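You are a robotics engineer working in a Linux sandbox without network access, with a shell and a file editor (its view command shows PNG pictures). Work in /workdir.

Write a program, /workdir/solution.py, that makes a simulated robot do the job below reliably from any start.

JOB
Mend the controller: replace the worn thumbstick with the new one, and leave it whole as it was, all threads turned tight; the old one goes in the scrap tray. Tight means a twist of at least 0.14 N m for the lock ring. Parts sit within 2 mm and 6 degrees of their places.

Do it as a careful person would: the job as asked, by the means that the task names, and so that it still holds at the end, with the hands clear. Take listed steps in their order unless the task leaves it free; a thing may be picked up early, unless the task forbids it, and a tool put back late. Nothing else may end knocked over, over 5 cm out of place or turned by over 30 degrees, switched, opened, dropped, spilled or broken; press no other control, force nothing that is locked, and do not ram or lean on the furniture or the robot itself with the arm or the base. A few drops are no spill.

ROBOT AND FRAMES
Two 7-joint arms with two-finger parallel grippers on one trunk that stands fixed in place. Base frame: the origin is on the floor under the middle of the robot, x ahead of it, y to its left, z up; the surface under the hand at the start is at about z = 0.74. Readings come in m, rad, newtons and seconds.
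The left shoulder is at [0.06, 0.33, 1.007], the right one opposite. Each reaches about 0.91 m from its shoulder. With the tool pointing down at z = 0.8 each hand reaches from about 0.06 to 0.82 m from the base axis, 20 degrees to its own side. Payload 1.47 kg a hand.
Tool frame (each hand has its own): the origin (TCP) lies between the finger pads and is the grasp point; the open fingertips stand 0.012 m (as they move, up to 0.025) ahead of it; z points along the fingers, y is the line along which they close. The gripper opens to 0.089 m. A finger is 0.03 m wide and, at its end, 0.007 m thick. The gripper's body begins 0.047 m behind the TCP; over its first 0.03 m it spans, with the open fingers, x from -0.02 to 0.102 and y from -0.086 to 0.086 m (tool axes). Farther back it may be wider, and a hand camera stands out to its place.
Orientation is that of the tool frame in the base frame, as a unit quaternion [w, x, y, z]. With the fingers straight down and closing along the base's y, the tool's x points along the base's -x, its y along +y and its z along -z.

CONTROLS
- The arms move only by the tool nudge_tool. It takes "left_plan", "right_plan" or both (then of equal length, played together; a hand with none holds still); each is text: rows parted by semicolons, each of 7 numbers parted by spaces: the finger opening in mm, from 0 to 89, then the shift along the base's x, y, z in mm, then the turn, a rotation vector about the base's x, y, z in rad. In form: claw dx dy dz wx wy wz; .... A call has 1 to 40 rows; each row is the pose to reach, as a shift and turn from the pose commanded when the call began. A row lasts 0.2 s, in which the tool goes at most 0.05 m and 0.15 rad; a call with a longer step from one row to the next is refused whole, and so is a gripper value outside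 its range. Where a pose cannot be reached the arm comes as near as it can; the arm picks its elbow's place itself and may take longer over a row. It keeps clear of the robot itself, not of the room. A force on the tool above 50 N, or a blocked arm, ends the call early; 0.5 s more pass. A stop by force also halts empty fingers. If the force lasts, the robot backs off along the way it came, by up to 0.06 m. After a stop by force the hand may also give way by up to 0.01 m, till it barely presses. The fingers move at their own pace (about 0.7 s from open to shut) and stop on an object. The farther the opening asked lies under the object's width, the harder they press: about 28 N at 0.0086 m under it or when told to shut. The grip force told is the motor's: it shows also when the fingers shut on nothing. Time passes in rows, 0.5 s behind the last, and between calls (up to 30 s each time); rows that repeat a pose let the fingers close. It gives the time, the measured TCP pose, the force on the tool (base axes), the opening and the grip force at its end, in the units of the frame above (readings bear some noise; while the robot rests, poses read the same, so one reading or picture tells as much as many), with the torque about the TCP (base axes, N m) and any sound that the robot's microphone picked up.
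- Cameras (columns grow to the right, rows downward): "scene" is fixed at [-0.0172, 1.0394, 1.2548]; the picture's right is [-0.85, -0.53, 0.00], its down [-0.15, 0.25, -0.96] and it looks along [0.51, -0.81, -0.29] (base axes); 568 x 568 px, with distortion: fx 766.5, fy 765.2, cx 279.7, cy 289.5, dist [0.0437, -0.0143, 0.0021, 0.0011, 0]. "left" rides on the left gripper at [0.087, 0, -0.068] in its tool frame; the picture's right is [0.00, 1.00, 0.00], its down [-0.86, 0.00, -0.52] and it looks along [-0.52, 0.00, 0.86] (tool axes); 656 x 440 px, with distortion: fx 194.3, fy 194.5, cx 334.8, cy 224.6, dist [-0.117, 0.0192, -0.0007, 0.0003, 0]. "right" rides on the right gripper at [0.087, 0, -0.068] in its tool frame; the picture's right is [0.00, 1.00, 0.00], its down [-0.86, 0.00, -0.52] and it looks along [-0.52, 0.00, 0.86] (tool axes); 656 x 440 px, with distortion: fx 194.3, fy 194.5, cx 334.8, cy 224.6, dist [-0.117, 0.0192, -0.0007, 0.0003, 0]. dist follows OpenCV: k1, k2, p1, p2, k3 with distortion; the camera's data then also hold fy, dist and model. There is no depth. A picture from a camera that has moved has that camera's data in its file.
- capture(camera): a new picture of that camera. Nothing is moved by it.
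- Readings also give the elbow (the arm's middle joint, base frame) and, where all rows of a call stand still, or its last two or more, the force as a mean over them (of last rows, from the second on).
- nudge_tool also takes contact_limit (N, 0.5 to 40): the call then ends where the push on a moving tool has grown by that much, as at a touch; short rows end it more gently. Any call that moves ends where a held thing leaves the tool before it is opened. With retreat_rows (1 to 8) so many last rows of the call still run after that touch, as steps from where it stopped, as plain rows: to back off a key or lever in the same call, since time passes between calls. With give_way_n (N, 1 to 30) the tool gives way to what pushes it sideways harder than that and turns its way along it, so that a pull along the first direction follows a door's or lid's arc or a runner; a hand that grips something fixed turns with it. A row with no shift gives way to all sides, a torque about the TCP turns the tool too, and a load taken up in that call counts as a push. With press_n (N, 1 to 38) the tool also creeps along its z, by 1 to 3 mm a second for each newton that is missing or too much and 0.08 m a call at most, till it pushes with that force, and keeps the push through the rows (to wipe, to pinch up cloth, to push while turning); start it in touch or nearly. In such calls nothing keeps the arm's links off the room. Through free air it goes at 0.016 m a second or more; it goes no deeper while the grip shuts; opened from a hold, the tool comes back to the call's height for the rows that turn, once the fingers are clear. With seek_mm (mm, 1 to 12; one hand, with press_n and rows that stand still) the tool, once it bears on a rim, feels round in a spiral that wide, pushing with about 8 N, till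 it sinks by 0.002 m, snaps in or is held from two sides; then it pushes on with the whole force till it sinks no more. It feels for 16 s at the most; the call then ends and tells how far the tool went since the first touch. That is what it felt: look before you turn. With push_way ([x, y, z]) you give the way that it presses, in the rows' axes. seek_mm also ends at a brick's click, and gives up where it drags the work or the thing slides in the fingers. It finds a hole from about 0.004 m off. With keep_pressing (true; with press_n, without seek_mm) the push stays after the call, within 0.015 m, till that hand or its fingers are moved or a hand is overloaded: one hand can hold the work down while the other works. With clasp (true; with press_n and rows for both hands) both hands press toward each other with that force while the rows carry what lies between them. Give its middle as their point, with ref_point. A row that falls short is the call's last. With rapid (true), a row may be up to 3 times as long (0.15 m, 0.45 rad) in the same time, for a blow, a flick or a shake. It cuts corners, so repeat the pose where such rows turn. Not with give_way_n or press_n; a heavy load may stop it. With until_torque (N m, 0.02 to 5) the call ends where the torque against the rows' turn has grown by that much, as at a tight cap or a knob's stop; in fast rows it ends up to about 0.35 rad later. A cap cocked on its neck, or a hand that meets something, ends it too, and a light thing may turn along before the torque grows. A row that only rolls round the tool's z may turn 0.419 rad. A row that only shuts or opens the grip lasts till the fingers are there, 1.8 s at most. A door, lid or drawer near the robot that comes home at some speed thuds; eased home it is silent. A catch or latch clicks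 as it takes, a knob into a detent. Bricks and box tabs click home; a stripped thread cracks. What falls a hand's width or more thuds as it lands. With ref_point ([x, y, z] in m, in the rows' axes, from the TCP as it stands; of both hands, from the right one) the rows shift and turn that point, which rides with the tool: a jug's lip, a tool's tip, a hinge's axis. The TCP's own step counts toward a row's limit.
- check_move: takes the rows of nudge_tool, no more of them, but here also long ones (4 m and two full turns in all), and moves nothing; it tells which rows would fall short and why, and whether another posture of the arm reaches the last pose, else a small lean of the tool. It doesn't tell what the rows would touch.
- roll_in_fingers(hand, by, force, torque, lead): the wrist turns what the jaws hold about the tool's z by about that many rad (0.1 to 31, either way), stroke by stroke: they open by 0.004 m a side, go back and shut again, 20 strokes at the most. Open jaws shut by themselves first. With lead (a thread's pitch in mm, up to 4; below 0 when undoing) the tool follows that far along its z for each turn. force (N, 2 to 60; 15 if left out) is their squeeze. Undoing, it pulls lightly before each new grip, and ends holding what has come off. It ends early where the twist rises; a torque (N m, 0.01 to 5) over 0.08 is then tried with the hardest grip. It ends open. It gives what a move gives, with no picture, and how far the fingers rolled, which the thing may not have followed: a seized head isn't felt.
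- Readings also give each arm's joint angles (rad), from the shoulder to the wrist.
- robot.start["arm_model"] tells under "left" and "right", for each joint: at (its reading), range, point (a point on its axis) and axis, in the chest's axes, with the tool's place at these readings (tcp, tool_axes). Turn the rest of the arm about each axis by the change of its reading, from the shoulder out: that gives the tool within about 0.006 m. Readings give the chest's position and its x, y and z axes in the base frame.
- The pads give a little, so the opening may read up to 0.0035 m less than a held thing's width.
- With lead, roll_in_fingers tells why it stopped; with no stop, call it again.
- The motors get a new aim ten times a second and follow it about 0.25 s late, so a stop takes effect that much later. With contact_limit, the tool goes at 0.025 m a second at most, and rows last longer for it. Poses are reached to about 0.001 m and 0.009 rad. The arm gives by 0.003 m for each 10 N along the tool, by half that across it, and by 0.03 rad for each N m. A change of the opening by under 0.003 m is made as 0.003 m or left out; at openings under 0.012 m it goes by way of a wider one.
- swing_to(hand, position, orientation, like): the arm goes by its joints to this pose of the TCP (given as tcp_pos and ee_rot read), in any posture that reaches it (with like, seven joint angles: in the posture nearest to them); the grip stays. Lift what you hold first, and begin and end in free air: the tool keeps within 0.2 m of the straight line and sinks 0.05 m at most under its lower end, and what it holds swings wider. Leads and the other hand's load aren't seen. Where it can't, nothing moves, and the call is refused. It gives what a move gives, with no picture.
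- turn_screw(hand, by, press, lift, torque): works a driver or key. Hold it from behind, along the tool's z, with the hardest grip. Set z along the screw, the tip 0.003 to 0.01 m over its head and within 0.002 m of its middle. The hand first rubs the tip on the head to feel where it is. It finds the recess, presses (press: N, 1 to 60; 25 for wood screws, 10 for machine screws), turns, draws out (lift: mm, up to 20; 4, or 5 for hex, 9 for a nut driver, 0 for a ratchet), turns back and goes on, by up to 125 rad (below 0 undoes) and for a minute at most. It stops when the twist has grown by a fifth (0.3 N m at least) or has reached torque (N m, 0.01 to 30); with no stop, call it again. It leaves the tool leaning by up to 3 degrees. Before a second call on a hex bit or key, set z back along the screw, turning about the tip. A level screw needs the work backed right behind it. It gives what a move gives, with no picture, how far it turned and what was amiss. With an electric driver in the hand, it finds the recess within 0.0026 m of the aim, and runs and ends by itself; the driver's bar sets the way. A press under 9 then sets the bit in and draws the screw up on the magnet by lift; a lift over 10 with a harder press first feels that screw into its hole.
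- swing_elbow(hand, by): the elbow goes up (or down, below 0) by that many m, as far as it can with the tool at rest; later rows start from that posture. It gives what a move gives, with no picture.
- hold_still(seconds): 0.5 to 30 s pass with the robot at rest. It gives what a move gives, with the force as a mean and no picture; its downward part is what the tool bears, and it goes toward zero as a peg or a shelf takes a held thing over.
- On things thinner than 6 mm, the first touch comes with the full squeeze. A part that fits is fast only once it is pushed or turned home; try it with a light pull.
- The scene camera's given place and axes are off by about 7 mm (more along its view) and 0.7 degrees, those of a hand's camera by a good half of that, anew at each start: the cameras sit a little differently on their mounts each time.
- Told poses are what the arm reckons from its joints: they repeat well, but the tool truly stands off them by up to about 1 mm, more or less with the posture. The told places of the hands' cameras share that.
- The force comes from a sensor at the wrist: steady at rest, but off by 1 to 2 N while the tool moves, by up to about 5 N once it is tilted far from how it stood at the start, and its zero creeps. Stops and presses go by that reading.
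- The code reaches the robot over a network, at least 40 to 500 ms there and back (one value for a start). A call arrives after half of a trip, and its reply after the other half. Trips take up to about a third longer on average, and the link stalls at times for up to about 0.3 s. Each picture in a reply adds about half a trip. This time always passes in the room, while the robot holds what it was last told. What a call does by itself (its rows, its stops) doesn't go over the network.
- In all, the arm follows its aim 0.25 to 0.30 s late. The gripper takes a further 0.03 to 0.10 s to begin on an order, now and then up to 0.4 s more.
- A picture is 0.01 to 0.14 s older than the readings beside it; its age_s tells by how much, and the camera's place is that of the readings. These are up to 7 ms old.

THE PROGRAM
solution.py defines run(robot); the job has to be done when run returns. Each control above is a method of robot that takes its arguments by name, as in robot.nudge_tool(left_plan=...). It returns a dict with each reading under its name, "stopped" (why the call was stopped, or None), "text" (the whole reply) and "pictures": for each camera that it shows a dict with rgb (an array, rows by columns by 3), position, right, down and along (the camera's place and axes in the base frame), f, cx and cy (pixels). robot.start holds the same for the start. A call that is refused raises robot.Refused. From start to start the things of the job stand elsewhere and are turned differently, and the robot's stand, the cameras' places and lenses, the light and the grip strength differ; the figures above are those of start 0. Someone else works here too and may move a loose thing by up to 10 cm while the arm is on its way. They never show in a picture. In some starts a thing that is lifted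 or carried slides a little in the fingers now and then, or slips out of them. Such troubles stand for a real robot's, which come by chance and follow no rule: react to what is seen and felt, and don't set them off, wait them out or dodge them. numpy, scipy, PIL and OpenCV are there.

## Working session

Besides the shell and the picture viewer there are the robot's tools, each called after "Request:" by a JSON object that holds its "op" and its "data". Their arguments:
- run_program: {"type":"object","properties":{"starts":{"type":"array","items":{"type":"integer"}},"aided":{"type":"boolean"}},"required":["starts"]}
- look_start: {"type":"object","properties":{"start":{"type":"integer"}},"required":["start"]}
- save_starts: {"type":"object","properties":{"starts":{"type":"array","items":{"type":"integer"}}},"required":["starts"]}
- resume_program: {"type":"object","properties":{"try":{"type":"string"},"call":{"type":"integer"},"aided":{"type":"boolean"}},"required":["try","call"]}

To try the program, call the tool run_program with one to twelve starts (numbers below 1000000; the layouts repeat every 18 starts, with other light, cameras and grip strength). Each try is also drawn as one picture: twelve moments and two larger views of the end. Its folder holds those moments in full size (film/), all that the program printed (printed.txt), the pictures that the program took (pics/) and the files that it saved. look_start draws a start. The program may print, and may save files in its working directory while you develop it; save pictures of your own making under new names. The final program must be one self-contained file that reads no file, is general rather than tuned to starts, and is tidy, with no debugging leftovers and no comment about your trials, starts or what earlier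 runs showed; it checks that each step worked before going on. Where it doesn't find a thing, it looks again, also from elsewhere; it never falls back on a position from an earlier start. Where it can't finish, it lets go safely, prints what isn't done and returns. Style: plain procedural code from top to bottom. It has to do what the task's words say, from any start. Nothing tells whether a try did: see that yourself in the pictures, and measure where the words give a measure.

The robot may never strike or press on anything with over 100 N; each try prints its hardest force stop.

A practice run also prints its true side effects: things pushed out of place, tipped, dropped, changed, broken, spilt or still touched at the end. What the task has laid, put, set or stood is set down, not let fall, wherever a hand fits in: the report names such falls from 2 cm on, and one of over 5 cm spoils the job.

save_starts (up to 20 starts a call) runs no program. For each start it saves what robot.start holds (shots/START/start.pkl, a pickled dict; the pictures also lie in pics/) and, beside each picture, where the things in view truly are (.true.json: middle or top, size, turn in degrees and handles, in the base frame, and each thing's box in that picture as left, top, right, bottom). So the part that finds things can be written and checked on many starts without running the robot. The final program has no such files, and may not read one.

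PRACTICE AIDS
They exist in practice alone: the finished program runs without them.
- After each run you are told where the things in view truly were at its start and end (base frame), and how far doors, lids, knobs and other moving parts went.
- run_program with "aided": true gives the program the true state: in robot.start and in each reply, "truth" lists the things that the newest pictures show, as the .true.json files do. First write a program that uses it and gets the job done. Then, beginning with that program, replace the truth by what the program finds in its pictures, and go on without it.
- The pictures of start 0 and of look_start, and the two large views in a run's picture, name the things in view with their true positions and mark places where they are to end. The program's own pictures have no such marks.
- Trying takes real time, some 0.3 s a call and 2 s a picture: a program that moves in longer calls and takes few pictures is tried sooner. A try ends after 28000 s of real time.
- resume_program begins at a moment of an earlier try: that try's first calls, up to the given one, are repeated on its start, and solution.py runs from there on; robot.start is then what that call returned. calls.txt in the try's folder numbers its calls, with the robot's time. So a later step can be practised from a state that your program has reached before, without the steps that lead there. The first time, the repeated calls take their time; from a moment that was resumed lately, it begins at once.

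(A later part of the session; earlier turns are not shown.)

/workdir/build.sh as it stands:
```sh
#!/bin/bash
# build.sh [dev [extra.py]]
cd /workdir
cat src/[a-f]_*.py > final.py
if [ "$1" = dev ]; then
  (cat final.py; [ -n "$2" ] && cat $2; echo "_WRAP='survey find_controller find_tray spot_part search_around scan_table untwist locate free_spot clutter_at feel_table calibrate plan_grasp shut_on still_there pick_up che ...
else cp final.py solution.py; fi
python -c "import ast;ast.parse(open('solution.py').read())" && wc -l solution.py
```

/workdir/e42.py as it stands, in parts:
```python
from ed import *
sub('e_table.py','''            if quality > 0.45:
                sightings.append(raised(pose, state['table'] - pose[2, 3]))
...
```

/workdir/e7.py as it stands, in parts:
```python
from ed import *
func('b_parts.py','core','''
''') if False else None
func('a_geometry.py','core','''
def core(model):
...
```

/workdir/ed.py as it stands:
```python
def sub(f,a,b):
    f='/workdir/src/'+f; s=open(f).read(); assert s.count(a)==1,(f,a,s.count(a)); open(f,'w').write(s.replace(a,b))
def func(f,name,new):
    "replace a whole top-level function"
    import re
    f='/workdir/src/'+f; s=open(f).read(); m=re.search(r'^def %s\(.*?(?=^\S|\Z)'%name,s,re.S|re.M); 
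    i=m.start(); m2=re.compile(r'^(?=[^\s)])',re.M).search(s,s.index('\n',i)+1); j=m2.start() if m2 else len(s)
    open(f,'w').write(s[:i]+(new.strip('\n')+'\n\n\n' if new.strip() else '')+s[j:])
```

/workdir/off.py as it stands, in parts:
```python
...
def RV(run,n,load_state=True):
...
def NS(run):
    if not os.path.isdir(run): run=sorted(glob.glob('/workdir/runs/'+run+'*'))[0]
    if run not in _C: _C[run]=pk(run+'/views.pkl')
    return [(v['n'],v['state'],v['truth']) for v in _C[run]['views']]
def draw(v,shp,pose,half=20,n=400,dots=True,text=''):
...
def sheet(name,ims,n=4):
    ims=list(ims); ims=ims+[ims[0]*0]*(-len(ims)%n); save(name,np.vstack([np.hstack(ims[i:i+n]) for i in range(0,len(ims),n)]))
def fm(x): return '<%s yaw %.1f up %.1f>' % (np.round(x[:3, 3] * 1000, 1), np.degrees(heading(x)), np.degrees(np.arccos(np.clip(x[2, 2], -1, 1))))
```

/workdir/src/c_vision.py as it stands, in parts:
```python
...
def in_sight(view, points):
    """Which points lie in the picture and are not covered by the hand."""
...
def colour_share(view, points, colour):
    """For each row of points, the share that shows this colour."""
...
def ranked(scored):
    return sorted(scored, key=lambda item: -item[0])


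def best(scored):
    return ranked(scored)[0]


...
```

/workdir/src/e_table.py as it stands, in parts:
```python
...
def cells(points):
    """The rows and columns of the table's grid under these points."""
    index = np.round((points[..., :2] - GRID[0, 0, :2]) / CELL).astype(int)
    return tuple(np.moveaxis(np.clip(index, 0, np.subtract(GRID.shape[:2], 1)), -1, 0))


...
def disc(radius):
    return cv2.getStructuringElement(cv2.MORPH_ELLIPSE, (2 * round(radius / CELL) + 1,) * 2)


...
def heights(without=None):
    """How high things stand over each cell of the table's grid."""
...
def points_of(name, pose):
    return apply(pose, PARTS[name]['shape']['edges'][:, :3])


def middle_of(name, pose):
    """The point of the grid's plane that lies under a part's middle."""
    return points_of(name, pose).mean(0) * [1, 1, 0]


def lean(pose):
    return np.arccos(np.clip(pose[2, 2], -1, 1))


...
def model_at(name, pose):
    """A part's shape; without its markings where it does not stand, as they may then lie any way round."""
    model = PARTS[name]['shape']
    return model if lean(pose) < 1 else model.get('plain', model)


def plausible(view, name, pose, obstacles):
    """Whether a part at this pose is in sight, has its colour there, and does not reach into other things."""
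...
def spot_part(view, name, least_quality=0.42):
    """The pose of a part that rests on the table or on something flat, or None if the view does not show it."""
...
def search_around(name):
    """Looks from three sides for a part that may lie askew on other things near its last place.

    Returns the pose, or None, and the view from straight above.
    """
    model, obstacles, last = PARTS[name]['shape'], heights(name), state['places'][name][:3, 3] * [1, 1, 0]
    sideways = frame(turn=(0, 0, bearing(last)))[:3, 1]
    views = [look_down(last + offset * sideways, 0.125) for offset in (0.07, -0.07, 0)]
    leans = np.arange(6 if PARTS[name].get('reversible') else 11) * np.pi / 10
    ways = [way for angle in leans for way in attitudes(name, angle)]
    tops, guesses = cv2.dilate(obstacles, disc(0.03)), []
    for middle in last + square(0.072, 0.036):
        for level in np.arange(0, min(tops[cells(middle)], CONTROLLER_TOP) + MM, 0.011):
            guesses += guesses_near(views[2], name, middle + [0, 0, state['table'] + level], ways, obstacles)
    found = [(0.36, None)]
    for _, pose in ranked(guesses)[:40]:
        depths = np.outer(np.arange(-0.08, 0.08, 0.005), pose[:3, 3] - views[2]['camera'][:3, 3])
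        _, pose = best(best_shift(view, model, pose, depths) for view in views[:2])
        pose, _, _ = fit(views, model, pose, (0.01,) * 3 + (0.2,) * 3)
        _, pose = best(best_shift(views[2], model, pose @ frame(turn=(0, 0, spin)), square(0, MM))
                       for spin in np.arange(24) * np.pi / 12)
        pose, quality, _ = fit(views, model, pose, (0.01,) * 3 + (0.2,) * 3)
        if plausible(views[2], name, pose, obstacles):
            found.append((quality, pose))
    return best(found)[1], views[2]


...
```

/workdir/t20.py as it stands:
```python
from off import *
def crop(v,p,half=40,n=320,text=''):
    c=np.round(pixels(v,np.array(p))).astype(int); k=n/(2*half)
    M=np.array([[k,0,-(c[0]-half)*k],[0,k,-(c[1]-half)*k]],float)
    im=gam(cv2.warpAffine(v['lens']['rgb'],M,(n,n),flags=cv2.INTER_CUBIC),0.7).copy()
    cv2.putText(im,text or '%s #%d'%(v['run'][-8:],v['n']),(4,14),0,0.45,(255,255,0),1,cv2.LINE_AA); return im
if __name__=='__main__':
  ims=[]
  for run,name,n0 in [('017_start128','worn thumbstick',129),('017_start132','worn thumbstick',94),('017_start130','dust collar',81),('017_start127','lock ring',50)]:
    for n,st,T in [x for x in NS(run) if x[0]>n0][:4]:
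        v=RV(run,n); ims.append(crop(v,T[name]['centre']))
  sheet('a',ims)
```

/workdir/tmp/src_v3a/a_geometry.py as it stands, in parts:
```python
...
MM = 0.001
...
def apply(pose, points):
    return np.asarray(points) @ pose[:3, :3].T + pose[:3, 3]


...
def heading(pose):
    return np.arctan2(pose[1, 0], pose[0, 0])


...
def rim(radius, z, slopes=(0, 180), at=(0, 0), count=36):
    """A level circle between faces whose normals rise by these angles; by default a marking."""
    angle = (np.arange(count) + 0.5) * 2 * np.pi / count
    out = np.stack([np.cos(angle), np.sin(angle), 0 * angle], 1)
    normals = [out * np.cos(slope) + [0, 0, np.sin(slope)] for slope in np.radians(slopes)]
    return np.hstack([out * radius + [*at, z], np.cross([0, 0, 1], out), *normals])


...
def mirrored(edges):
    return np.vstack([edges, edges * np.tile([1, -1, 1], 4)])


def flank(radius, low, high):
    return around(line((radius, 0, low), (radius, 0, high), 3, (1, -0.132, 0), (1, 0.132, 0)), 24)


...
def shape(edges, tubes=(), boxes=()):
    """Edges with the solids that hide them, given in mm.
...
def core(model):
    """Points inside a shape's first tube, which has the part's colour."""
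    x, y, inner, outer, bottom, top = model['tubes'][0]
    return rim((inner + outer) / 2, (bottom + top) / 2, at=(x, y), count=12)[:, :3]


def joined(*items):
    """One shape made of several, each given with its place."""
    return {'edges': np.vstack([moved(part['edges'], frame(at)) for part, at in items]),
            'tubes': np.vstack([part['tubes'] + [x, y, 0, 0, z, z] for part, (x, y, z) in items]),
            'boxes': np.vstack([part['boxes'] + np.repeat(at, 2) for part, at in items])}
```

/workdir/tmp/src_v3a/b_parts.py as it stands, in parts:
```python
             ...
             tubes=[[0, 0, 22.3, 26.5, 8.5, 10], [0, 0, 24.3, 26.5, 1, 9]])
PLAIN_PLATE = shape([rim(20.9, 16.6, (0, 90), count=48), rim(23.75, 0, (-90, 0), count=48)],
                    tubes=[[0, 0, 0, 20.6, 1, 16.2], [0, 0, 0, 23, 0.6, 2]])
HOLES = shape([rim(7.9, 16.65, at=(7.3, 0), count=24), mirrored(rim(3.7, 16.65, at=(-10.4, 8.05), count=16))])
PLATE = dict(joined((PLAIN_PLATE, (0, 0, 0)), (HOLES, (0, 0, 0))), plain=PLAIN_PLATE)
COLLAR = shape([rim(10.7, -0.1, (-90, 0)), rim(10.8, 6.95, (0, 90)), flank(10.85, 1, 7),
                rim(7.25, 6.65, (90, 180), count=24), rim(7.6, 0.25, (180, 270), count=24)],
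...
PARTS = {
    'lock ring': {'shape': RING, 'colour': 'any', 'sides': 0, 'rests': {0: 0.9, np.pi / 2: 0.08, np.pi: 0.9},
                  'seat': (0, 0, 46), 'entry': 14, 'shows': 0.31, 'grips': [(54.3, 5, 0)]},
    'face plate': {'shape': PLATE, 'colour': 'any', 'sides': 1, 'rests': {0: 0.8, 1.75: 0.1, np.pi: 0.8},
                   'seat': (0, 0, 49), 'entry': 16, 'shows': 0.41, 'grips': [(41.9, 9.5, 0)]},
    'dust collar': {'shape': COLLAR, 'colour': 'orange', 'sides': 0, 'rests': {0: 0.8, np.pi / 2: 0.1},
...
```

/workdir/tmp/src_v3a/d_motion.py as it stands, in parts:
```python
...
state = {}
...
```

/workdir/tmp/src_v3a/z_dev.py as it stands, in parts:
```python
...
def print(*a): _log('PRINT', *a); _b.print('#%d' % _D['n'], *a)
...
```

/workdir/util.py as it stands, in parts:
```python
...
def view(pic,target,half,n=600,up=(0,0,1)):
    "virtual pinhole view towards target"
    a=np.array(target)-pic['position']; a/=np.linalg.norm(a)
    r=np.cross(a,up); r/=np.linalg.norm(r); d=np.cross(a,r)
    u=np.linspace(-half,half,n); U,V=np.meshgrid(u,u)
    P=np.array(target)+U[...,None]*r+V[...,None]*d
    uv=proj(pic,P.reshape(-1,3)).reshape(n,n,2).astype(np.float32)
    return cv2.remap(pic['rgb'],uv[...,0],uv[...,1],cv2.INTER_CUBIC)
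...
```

View /workdir/tmp/a.png

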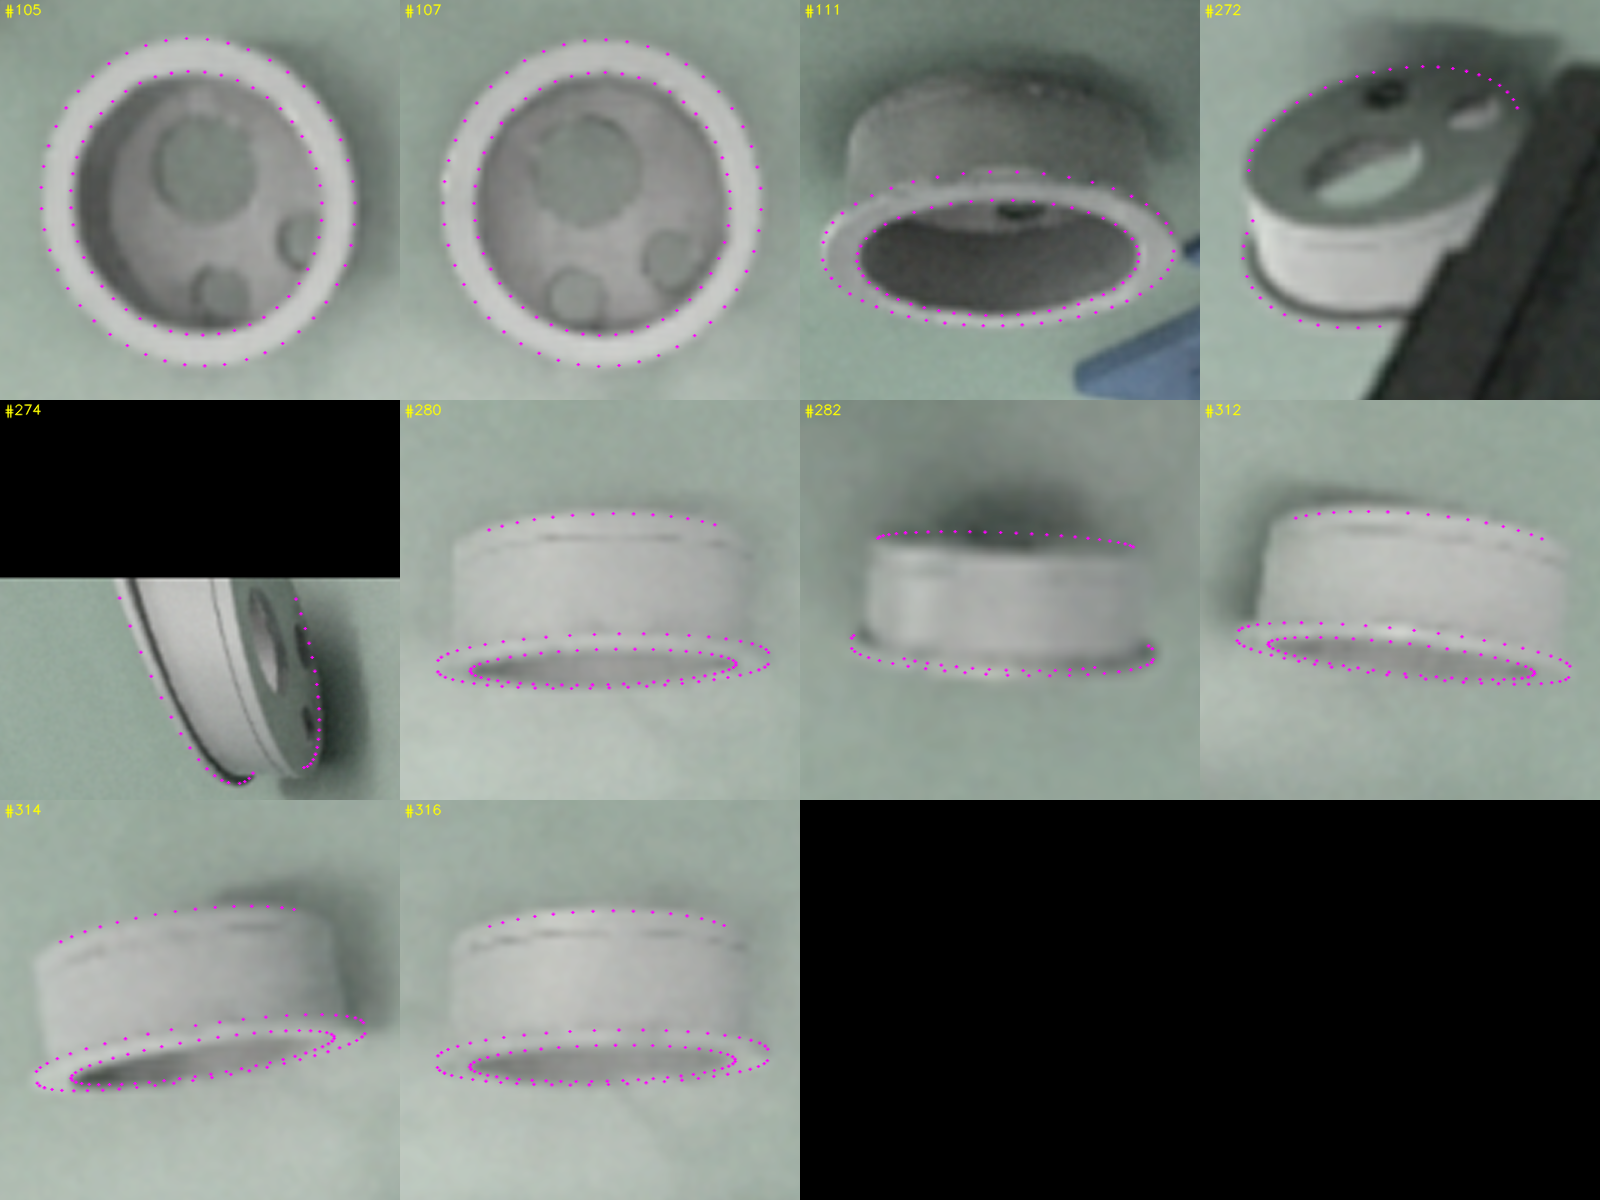

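```bash
cd /workdir && cat > e43.py <<'EOF'
from ed import *
sub('b_parts.py' if 'PLAIN_PLATE' in open('src/b_parts.py').read() else 'a_geometry.py','''PLAIN_PLATE = shape([rim(20.9, 16.6, (0, 90), count=48), rim(23.75, 0, (-90, 0), count=48)],
                    tubes=[[0, 0, 0, 20.6, 1, 16.2], [0, 0, 0, 23, 0.6, 2]])
HOLES = shape([rim(7.9, 16.65, at=(7.3, 0), count=24), mirrored(rim(3.7, 16.65, at=(-10.4, 8.05), count=16))])
PLATE = dict(joined((PLAIN_PLATE, (0, 0, 0)), (HOLES, (0, 0, 0))), plain=PLAIN_PLATE)
''','''PLATE_BODY = [[0, 0, 0, 20.6, 1, 16.2], [0, 0, 0, 23, 0.6, 2]]
PLATE = shape([rim(20.9, 16.6, (0, 90), count=48), rim(23.75, 0, (-90, 0), count=48),
               rim(7.9, 16.65, at=(7.3, 0), count=24), mirrored(rim(3.7, 16.65, at=(-10.4, 8.05), count=16))],
              tubes=PLATE_BODY)
PLATE['tipped'] = dict(shape([rim(20.9, 16.6, (0, 90), count=48), flank(20.9, 3, 17), flank(20.9, 5, 15),
                              rim(23.3, -0.2, (-90, 0), count=36), rim(23.3, 1.5, (0, 90), count=36),
                              rim(18.75, -0.2, count=36)], tubes=PLATE_BODY), clarity=0.8)
''')
sub('e_table.py',"model.get('plain', model)","model.get('tipped', model)")
sub('e_table.py','''"""A part's shape; without its markings where it does not stand, as they may then lie any way round."""''','''"""A part's shape as it shows at this pose: one that is tipped over may look different."""''')
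sub('e_table.py','''    model, obstacles, last = PARTS[name]['shape'], heights(name), state['places'][name][:3, 3] * [1, 1, 0]
''','''    obstacles, last = heights(name), state['places'][name][:3, 3] * [1, 1, 0]
''')
sub('e_table.py','''    for _, pose in ranked(guesses)[:40]:
''','''    for _, pose in ranked(guesses)[:40]:
        model = model_at(name, pose)
''')
EOF
python e43.py; cat > t44.py <<'EOF'
from t20 import *
import off, multiprocessing as mp
run='022_start137'
def one(a):
    n,T=a
    v=RV(run,n); state['places'].pop('face plate',None)
    c=np.array(T['face plate']['centre'])
    out=[]
    _f=off.fit_resting
    def f(vs,name,g):
        r=_f(vs,name,g); out.append((round(r[1]-0.06*(lean(r[0])>0.1),2),int(np.degrees(lean(r[0]))),round(np.linalg.norm(middle_of(name,r[0])[:2]-c[:2])*1000),round(np.degrees(heading(r[0]))))); return r
    off.fit_resting=f
    r=off.spot_part(v,'face plate',0.2); off.fit_resting=_f
    out.sort(reverse=True)
    return n,round(v['tool'][2,3],2),in_sight(v,c[None])[0],T['face plate']['tilt'],[o for o in out if o[2]<3][:2],[o for o in out if o[2]>=3][:2]
if __name__=='__main__':
    ns=[(n,T) for n,s,T in NS(run) if 64<n<108 or 279<n<317]
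    with mp.Pool(2) as p:
        for r in p.imap(one,ns): print(*r)
EOF
OMP_NUM_THREADS=1 timeout 570 python t44.py
```

```text
65 0.85 True 180 [(np.float64(0.99), 180, 2, 105), (np.float64(0.99), 180, 2, 15)] [(np.float64(0.35), 0, 4, 15), (np.float64(0.34), 0, 4, 5)]
67 0.94 True 180 [(np.float64(0.97), 179, 2, 60), (np.float64(0.97), 179, 2, 30)] [(np.float64(0.4), 0, 4, -18), (np.float64(0.37), 0, 5, 77)]
69 0.94 True 180 [(np.float64(0.82), 180, 0, -90), (np.float64(0.82), 180, 0, -120)] [(np.float64(0.41), 100, 3, 89), (np.float64(0.39), 100, 3, 80)]
71 0.85 True 180 [(np.float64(0.97), 180, 2, 45), (np.float64(0.97), 179, 2, 75)] [(np.float64(0.34), 0, 4, 32), (np.float64(0.31), 0, 3, 81)]
73 0.94 True 180 [(np.float64(0.86), 180, 2, 15), (np.float64(0.86), 180, 2, -45)] [(np.float64(0.51), 100, 9, 89), (np.float64(0.47), 100, 9, 145)]
75 0.94 True 180 [(np.float64(0.78), 180, 2, 105), (np.float64(0.78), 180, 2, 75)] [(np.float64(0.42), 100, 6, -76), (np.float64(0.42), 100, 5, -64)]
77 0.94 False 180 [] [(np.float64(0.35), 100, 275, -134), (np.float64(0.34), 100, 271, 33)]
79 0.94 False 180 [] [(np.float64(0.35), 0, 279, -168), (np.float64(0.34), 0, 279, -154)]
81 0.94 True 180 [(np.float64(0.86), 180, 1, 150), (np.float64(0.86), 179, 2, 60)] [(np.float64(0.44), 100, 13, 60), (np.float64(0.42), 0, 5, -30)]
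83 0.94 True 180 [(np.float64(0.85), 180, 2, 120), (np.float64(0.85), 180, 1, -180)] [(np.float64(0.41), 100, 3, -159), (np.float64(0.4), 100, 3, -133)]
85 0.85 True 180 [(np.float64(1.0), 180, 2, 135), (np.float64(1.0), 180, 2, 105)] [(np.float64(0.34), 0, 4, 32), (np.float64(0.31), 0, 3, 79)]
87 0.94 True 180 [(np.float64(0.88), 180, 1, -75), (np.float64(0.88), 179, 1, -135)] [(np.float64(0.48), 100, 8, -179), (np.float64(0.47), 100, 9, 165)]
89 0.94 True 180 [(np.float64(0.84), 180, 2, -15), (np.float64(0.84), 180, 1, -75)] [(np.float64(0.49), 100, 7, -149), (np.float64(0.47), 100, 8, 179)]
91 0.85 True 180 [(np.float64(0.97), 180, 2, -15), (np.float64(0.97), 180, 0, -135)] [(np.float64(0.37), 0, 4, 29), (np.float64(0.34), 0, 4, 39)]
93 0.94 False 180 [] [(np.float64(0.68), 100, 278, 31), (np.float64(0.67), 100, 279, 42)]
95 0.94 True 180 [(np.float64(0.76), 180, 1, 150), (np.float64(0.76), 179, 2, 120)] [(np.float64(0.53), 100, 4, 76), (np.float64(0.46), 100, 3, 90)]
97 0.94 True 180 [(np.float64(0.72), 180, 1, -45), (np.float64(0.72), 180, 1, -165)] [(np.float64(0.49), 100, 3, 89), (np.float64(0.46), 100, 3, 105)]
99 0.94 True 180 [(np.float64(0.71), 180, 1, -59), (np.float64(0.71), 179, 2, -29)] [(np.float64(0.71), 179, 3, 31), (np.float64(0.48), 100, 3, -83)]
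101 0.85 True 180 [(np.float64(1.01), 180, 2, 105), (np.float64(1.01), 180, 2, 15)] [(np.float64(0.36), 0, 4, 15), (np.float64(0.33), 0, 4, 30)]
103 0.86 True 180 [(np.float64(0.83), 180, 2, 105), (np.float64(0.83), 180, 2, 15)] [(np.float64(0.34), 100, 3, 108), (np.float64(0.31), 0, 3, -77)]
105 0.87 True 180 [(np.float64(0.78), 180, 2, 0), (np.float64(0.78), 180, 1, -150)] [(np.float64(0.33), 0, 4, 15), (np.float64(0.33), 0, 3, -61)]
107 0.86 True 180 [(np.float64(0.96), 180, 2, 105), (np.float64(0.96), 180, 2, 15)] [(np.float64(0.36), 0, 4, 34), (np.float64(0.36), 0, 4, 5)]
280 0.85 True 100 [(np.float64(0.49), 100, 2, 175), (np.float64(0.26), 100, 2, 171)] [(np.float64(0.16), 0, 481, -71), (np.float64(0.14), 0, 474, 100)]
282 0.94 True 100 [(np.float64(0.41), 100, 1, 174), (np.float64(0.4), 100, 1, 173)] [(np.float64(0.4), 100, 318, 39), (np.float64(0.37), 100, 310, 39)]
284 0.94 True 100 [(np.float64(0.47), 100, 1, 173), (np.float64(0.15), 180, 2, 150)] [(np.float64(0.35), 100, 237, -75), (np.float64(0.35), 100, 226, 12)]
286 0.94 False 100 [] [(np.float64(0.26), 100, 389, 18), (np.float64(0.26), 0, 303, -103)]
288 0.94 False 100 [] [(np.float64(0.37), 100, 242, 8), (np.float64(0.35), 100, 271, -9)]
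290 0.94 False 100 [] [(np.float64(0.34), 180, 309, -149), (np.float64(0.34), 180, 309, -179)]
292 0.94 True 100 [(np.float64(0.52), 100, 2, 172)] [(np.float64(0.43), 100, 227, 119), (np.float64(0.38), 100, 293, 26)]
294 0.94 True 100 [(np.float64(0.54), 100, 2, 173), (np.float64(0.54), 100, 2, 173)] [(np.float64(0.39), 100, 228, 13), (np.float64(0.31), 100, 228, 8)]
296 0.94 True 100 [] [(np.float64(0.42), 180, 8, -45), (np.float64(0.42), 180, 6, 165)]
298 0.94 True 100 [] [(np.float64(0.68), 100, 4, 175), (np.float64(0.42), 180, 7, -45)]
300 0.86 True 100 [(np.float64(0.19), 100, 1, 169)] [(np.float64(0.36), 100, 3, 174), (np.float64(0.17), 0, 283, 125)]
302 0.94 False 100 [] [(np.float64(0.68), 100, 314, 31), (np.float64(0.67), 100, 315, 42)]
304 0.94 False 100 [] [(np.float64(0.64), 100, 320, 31), (np.float64(0.61), 100, 321, 40)]
306 0.94 True 100 [(np.float64(0.29), 100, 1, -8)] [(np.float64(0.56), 100, 3, 174), (np.float64(0.36), 100, 4, 179)]
308 0.94 True 100 [(np.float64(0.35), 100, 2, -6)] [(np.float64(0.54), 100, 3, 175), (np.float64(0.35), 100, 228, 13)]
310 0.85 True 100 [] [(np.float64(0.51), 100, 3, 174), (np.float64(0.51), 100, 3, 174)]
312 0.86 True 100 [(np.float64(0.27), 100, 2, 1)] [(np.float64(0.58), 100, 3, 175), (np.float64(0.58), 100, 3, 175)]
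314 0.86 True 100 [(np.float64(0.56), 100, 2, 174), (np.float64(0.24), 100, 1, -2)] [(np.float64(0.25), 100, 8, 169), (np.float64(0.22), 100, 503, -76)]
316 0.87 True 100 [(np.float64(0.26), 100, 2, -4), (np.float64(0.23), 100, 2, 170)] [(np.float64(0.44), 100, 3, 175), (np.float64(0.23), 100, 501, -90)]
```

```bash
cd /workdir && cat > t45.py <<'EOF'
from t20 import *
import off
run='022_start137'
ims=[]
for n in (93,302,282,292):
    v=RV(run,n); state['places'].pop('face plate',None)
    out=[]
    _f=off.fit_resting
    def f(vs,name,g):
        r=_f(vs,name,g); out.append((r[1],r[0])); return r
    off.fit_resting=f
    r=off.spot_part(v,'face plate',0.2); off.fit_resting=_f
    q,p=best([o for o in out if o[1][0,3]>0.6]); print(n,q,fm(p),v['truth']['leaflet'],state['surroundings'][cells(p[:3,3])])
    ims+=[draw(v,model_at('face plate',p),p,half=25),draw(v,model_at('face plate',p),p,half=110)]
sheet('a',ims)
EOF
python t45.py
```

```text
93 0.7361580463374515 <[801.3 349.4 763.3] yaw 30.8 up 100.3> {'name': 'leaflet', 'centre': [0.838, 0.122, 0.873], 'size': [0.42, 0.193, 0.265], 'yaw': -79.0, 'tilt': 0, 'foot_top_z': [0.74, 1.005]} 0.0
302 0.7385457308445537 <[801.2 349.6 763.3] yaw 30.9 up 100.3> {'name': 'leaflet', 'centre': [0.838, 0.122, 0.873], 'size': [0.42, 0.193, 0.265], 'yaw': -79.0, 'tilt': 0, 'foot_top_z': [0.74, 1.005]} 0.0
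282 0.4570220310939385 <[759.3 115.5 763.3] yaw 39.0 up 100.3> {'name': 'leaflet', 'centre': [0.838, 0.122, 0.873], 'size': [0.42, 0.193, 0.265], 'yaw': -79.0, 'tilt': 0, 'foot_top_z': [0.74, 1.005]} 0.035984498
292 0.4924536106669154 <[704.9 307.8 763.3] yaw 118.7 up 100.3> {'name': 'leaflet', 'centre': [0.838, 0.122, 0.873], 'size': [0.42, 0.193, 0.265], 'yaw': -79.0, 'tilt': 0, 'foot_top_z': [0.74, 1.005]} 0.0
```

View /workdir/tmp/a.png

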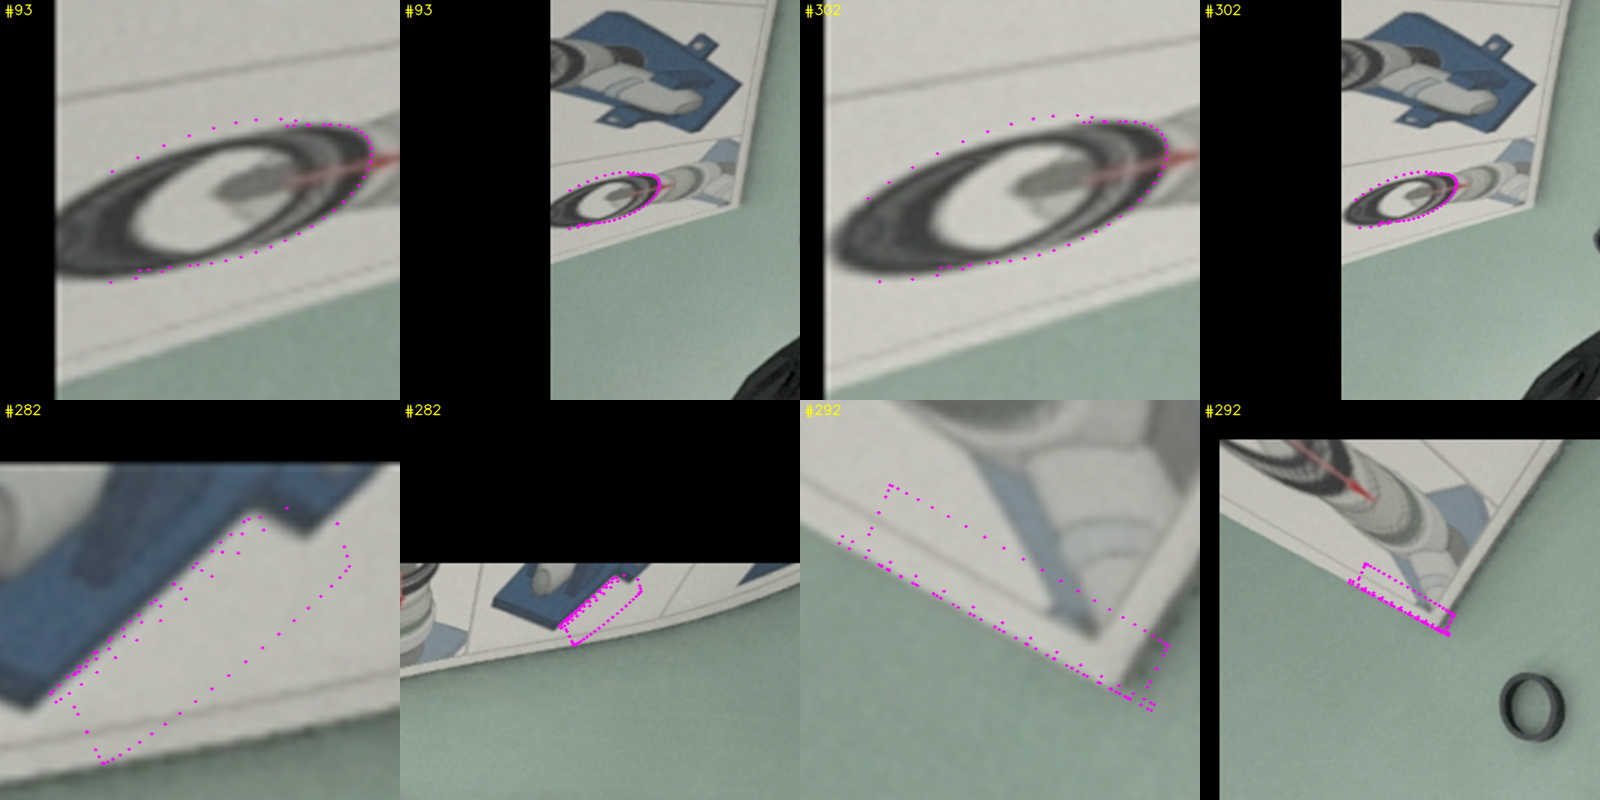

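```bash
cd /workdir && cat > e44.py <<'EOF'
from ed import *
func('e_table.py','plausible','''def plausible(view, name, pose, obstacles):
    """Whether a part at this pose is in plain sight, has its colour there, and does not reach into other things."""
    outside, inside = points_of(name, pose), apply(pose, core(PARTS[name]['shape']))
    coloured = colour_share(view, inside[None], PARTS[name]['colour'])[0]
    buried = max(np.mean(points[:, 2] - state['table'] < obstacles[cells(points)] - 4 * MM)
                 for points in (outside, inside))
    sight_line = np.linspace(inside.mean(0), view['camera'][:3, 3], 40)
    screened = cv2.dilate(state['surroundings'], disc(0.01))[cells(sight_line)].any()
    return in_sight(view, outside).mean() > 0.8 and coloured > 0.6 and buried < 0.35 and not screened
''')
EOF
python e44.py; sed -i 's/if 64<n<108 or 279<n<317/if n in (77,79,93) or 279<n<317/; s/round(r\[1\]-0.06\*(lean(r\[0\])>0.1),2)/round(float(r[1]-0.06*(lean(r[0])>0.1)),2)/; s/o\[2\]<3/o[2]<5/; s/o\[2\]>=3/o[2]>=5/' t44.py; OMP_NUM_THREADS=1 timeout 570 python t44.py; cat t31.py | head -30
```

```text
77 0.94 False 180 [] [(0.26, 100, 34, 75), (0.23, 100, 37, 130)]
79 0.94 False 180 [] [(0.21, 0, 516, -179), (0.2, 100, 27, 92)]
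93 0.94 False 180 [] [(0.39, 100, 38, 166), (0.18, 0, 585, -76)]
280 0.85 True 100 [(0.49, 100, 2, 175), (0.26, 100, 2, 171)] [(0.16, 0, 481, -71), (0.14, 0, 474, 100)]
282 0.94 True 100 [(0.41, 100, 1, 174), (0.4, 100, 1, 173)] [(0.26, 100, 564, -90), (0.23, 0, 282, -179)]
284 0.94 True 100 [(0.47, 100, 1, 173), (0.16, 0, 3, 90)] [(0.37, 100, 247, -94), (0.35, 100, 20, 173)]
286 0.94 False 100 [] [(0.22, 0, 345, 179), (0.2, 0, 344, 155)]
288 0.94 False 100 [] [(0.2, 0, 400, 160), (0.19, 0, 569, 179)]
290 0.94 False 100 [] [(0.22, 0, 333, -180), (0.21, 0, 523, -75)]
292 0.94 True 100 [(0.52, 100, 2, 172)] [(0.32, 100, 272, 118), (0.3, 100, 20, -18)]
294 0.94 True 100 [(0.54, 100, 2, 173), (0.54, 100, 2, 173)] [(0.25, 100, 19, -4), (0.22, 100, 540, -92)]
296 0.94 True 100 [(0.38, 100, 4, -4), (0.35, 100, 4, -8)] [(0.42, 180, 8, -45), (0.42, 180, 6, 165)]
298 0.94 True 100 [(0.68, 100, 4, 175), (0.38, 100, 4, -1)] [(0.42, 180, 7, -45), (0.42, 179, 7, -15)]
300 0.86 True 100 [(0.36, 100, 3, 174), (0.19, 100, 1, 169)] [(0.17, 0, 283, 125), (0.15, 0, 478, -64)]
302 0.94 False 100 [] [(0.17, 0, 578, 57), (0.15, 0, 569, 115)]
304 0.94 False 100 [] [(0.21, 100, 240, 93), (0.21, 0, 533, 76)]
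306 0.94 True 100 [(0.56, 100, 3, 174), (0.36, 100, 4, 179)] [(0.13, 180, 8, -135), (0.13, 179, 9, -45)]
308 0.94 True 100 [(0.54, 100, 3, 175), (0.35, 100, 2, -6)] [(0.28, 100, 6, -169), (0.13, 180, 11, -165)]
310 0.85 True 100 [(0.51, 100, 3, 174), (0.51, 100, 3, 174)] [(0.21, 0, 478, -77), (0.18, 0, 483, -83)]
312 0.86 True 100 [(0.58, 100, 3, 175), (0.58, 100, 3, 175)] [(0.2, 0, 308, 180), (0.17, 0, 307, 77)]
314 0.86 True 100 [(0.56, 100, 2, 174), (0.24, 100, 1, -2)] [(0.25, 100, 8, 169), (0.22, 100, 503, -76)]
316 0.87 True 100 [(0.44, 100, 3, 175), (0.26, 100, 2, -4)] [(0.23, 100, 501, -90), (0.2, 0, 504, -83)]
from off import *
def topview(v):
    pts=GRID+[0,0,state['table']]; seen=in_sight(v,pts.reshape(-1,3)).reshape(GRID.shape[:2])
    return sample(v['image'],pixels(v,pts)),seen
ims=[]
for run in sorted(glob.glob('runs/021*')+glob.glob('runs/020*'))[4:]:
    N=NS(run); n=[x[0] for x in N if 'controller' not in x[1]][1:]
    V=[RV(run,k) for k in n]; RV(run,N[len(n)+1][0]); state['surroundings']=state['surroundings']*0; state['places']={}; map_surroundings(V); S=state['surroundings']
    im=np.zeros(GRID.shape[:2]+(3,),np.float32)
    for v in V[::-1]:
        t,s=topview(v); im[s]=t[s]
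    im=np.clip(im*1.3,0,255).astype(np.uint8)
    cs,_=cv2.findContours((S==0).astype(np.uint8),cv2.RETR_LIST,cv2.CHAIN_APPROX_NONE); cv2.drawContours(im,cs,-1,(255,0,255),2)
    im=np.ascontiguousarray(im[::-1,::-1][:, 20:-30]); cv2.putText(im,run[5:],(4,14),0,0.45,(255,255,0),1); ims.append(im)
sheet('a',[cv2.resize(i,None,fx=.75,fy=.75,interpolation=cv2.INTER_AREA) for i in ims],4)
```

```bash
cd /workdir && cat hook_both.py; grep -h -A14 "NEG" runs/022*/log.txt | grep -E "NEG|fit \(view#[0-9]*, view" | cut -c1-160 | head -40; echo; grep -c "blocked" runs/022*/log.txt; cat t27.py
```

```text
# ---- practice only: let go of things on the way, to try the recovery
_H = {'rng': None, 'left': None, 'seen': {}, 'name': None}
_P_DROP = {"new thumbstick": 1.0, "worn thumbstick": 0.5}
_act0 = act
def act(control, **kw):
    if _H['rng'] is None: _H['rng'] = np.random.default_rng(int(abs(state['reading']['left_tcp_pos'][0]) * 1e4 + state['reading']['pictures']['left']['rgb'].sum() % 100000))
    if state['held'] != _H['name']:
        _H['name'] = state['held']; _H['left'] = None
        if state['held']:
            key = (state['held'], 'new thumbstick' in state['seated'])
            if key not in _H['seen'] and _H['rng'].random() < _P_DROP.get(state["held"], 0.2): _H['left'] = _H['rng'].uniform(0.02, 0.33)
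            _H['seen'][key] = 1
    if control == 'nudge_tool' and state['held'] and _H['left'] is not None and 'press_n' not in kw:
        rows = np.array([[float(x) for x in r.split()] for r in kw['left_plan'].split(';')])
        dist = np.linalg.norm(rows[:, 1:4], axis=1) * MM
        if dist[-1] > _H['left']:
            k = int(np.argmax(dist > _H['left'])); _H['left'] = None
            rows = np.vstack([rows[:k + 2], rows[:k + 2][-1:]]); rows[max(k - 1, 0):, 0] = state['width'] / MM + 12
            _log('!!DROP', state['held'], np.round(tool()[:3, 3] + rows[k, 1:4] * MM, 3))
            _act0('nudge_tool', left_plan='; '.join(' '.join(f'{n:.4f}' for n in row) for row in rows))
            r = _act0('nudge_tool', left_plan=f"{state['opening'] / MM:.1f} 0 0 0 0 0 0")
            r['stopped'] = 'the held thing left the tool'
            return r
        _H['left'] -= dist[-1]
    return _act0(control, **kw)


# ---- practice only: what the empty socket looks like
_scrap0 = scrap
def scrap(name):
    _scrap0(name)
    _log('NEG'); sits_at('new thumbstick', seat_of('new thumbstick'), False)
  NEG
    fit (view#146, view#148) <[682.1  40.3 785.1] yaw 0.2 up 0.2> q=0.28 [-0.03  0.01  1.15] [-0.16 -0.13  0.11] 
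  NEG
    fit (view#198, view#200) <[580.9 139.9 783.2] yaw 0.3 up 0.3> q=0.26 [-0.18  0.24 -0.56] [0.3  0.15 0.17] 
  NEG
    fit (view#145, view#147) <[581.5 139.8 785.2] yaw -0.1 up 0.5> q=0.28 [-0.64 -0.6   0.85] [-0.06 -0.47 -0.32] 
  NEG
    fit (view#268, view#270) <[632.4  92.3 782.6] yaw -0.0 up 0.5> q=0.22 [-0.03  0.5  -0.47] [-0.52  0.11 -0.36] 
  NEG
    fit (view#111, view#113) <[682.3 139.2 784.1] yaw 0.3 up 0.1> q=0.25 [-0.05 -0.11 -0.58] [ 0.04 -0.05  0.29] 
  NEG
    fit (view#181, view#183) <[682.   39.6 785.4] yaw 0.2 up 0.1> q=0.24 [-0.12  0.02  0.86] [-0.04  0.13  0.29] 
  NEG
    fit (view#200, view#202) <[682.6 140.1 784.3] yaw 0.1 up 0.3> q=0.24 [-0.31 -0.2  -0.33] [-0.28  0.04  0.09] 

runs/022_start136/log.txt:0
runs/022_start137/log.txt:0
runs/022_start155/log.txt:0
runs/022_start158/log.txt:0
runs/022_start159/log.txt:0
runs/022_start160/log.txt:0
runs/022_start161/log.txt:0
runs/022_start162/log.txt:0
import re,glob,collections,numpy as np
R=collections.defaultdict(list)
for f in sorted(glob.glob('runs/*/log.txt')):
    L=open(f).read().split('\n')
    for i,l in enumerate(L):
        m=re.match(r' *> sits_at \((.*?), ',l)
        if m:
            j=next((j for j in range(i,len(L)) if '< sits_at' in L[j]),None)
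            if j is None: continue
            q=re.search(r'q=([\d.]+) (\[.*?\]) (\[.*?\])',L[j-1])
            if q: R[m.group(1),'True' in L[j]].append((float(q.group(1)),f[5:-8],q.group(2),q.group(3),L[j].split('T [')[-1]))
for k in sorted(R):
    v=sorted(R[k]); print(k,len(v),[x[0] for x in v[:12]],'...',v[len(v)//2][0],v[-1][0])
    if not k[1]:
        for x in v[-6:]: print('    ',x)
    else:
        for x in v[:2]: print('    ',x)
```

```bash
cd /workdir && sed "s#runs/\*/log#runs/022*/log#" t27.py > t27b.py && python t27b.py | cut -c1-200; ./build.sh dev; awk 'length>120' final.py
```

```text
('dust collar', True) 7 [0.53, 0.54, 0.56, 0.56, 0.58, 0.58, 0.6] ... 0.56 0.6
     (0.53, '022_start160', '[ 0.04  0.07 -0.09]', '[ 0.04  0.11 -0.  ]', '0.682, 0.14, 0.799] -90.0 0 ')
     (0.54, '022_start137', '[ 0.61 -0.2  -0.09]', '[-0.16  0.04 -0.  ]', '0.582, 0.14, 0.799] -91.0 0 ')
('face plate', True) 6 [0.55, 0.55, 0.56, 0.56, 0.58, 0.62] ... 0.56 0.62
     (0.55, '022_start155', '[-0.13 -0.04  0.09]', '[-0.23 -0.06 -0.22]', '0.575, 0.14, 0.798] -90.0 0 ')
     (0.55, '022_start159', '[ 0.37 -0.61 -0.04]', '[-0.03  0.22  0.01]', '0.626, 0.09, 0.798] -90.0 0 ')
('lock ring', False) 1 [0.26] ... 0.26 0.26
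     (0.26, '022_start161', '[-0.12  0.86  1.83]', '[ 0.15 -0.    0.  ]', '0.673, 0.043, 0.799] -42.0 22 ')
('lock ring', True) 12 [0.37, 0.41, 0.41, 0.42, 0.42, 0.42, 0.43, 0.44, 0.45, 0.46, 0.46, 0.49] ... 0.43 0.49
     (0.37, '022_start161', '[-0.03  0.02  0.06]', '[ 0.07  0.04 -0.  ]', '0.675, 0.04, 0.792] 0.0 0 ')
     (0.41, '022_start159', '[-0.12 -0.36  0.5 ]', '[-0.1   0.41 -0.  ]', '0.625, 0.09, 0.788] -20.0 0 ')
('new thumbstick', False) 8 [0.22, 0.24, 0.24, 0.25, 0.25, 0.26, 0.28, 0.28] ... 0.25 0.28
     (0.24, '022_start162', '[-0.31 -0.2  -0.33]', '[-0.28  0.04  0.09]', '0.714, 0.22, 0.756] 160.0 0 ')
     (0.25, '022_start137', '[-0.35 -0.15 -0.19]', '[-0.11  0.03 -0.06]', '0.544, -0.001, 0.756] -178.0 0 ')
     (0.25, '022_start160', '[-0.05 -0.11 -0.58]', '[ 0.04 -0.05  0.29]', '0.607, -0.169, 0.756] -15.0 0 ')
     (0.26, '022_start137', '[-0.18  0.24 -0.56]', '[0.3  0.15 0.17]', '0.578, -0.003, 0.756] 85.0 0 ')
     (0.28, '022_start136', '[-0.03  0.01  1.15]', '[-0.16 -0.13  0.11]', '0.652, -0.068, 0.756] -167.0 0 ')
     (0.28, '022_start155', '[-0.64 -0.6   0.85]', '[-0.06 -0.47 -0.32]', '0.578, -0.003, 0.756] 85.0 0 ')
('new thumbstick', True) 7 [0.56, 0.57, 0.57, 0.59, 0.6, 0.6, 0.61] ... 0.59 0.61
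     (0.56, '022_start136', '[0.27 0.09 0.08]', '[-0.15  0.19 -0.21]', '0.682, 0.04, 0.801] -90.0 0 ')
     (0.57, '022_start159', '[ 0.17 -0.01 -0.16]', '[-0.06  0.09  0.08]', '0.632, 0.09, 0.801] 0.0 0 ')
('worn thumbstick', False) 2 [0.28, 0.29] ... 0.29 0.29
     (0.28, '022_start162', '[-0.4   0.32 -0.48]', '[-0.06 -0.11  0.04]', '0.681, 0.148, 0.805] -106.0 0 ')
     (0.29, '022_start162', '[-0.29  0.4  -0.32]', '[-0.07 -0.09 -0.1 ]', '0.681, 0.148, 0.805] -106.0 0 ')
1422 solution.py
```

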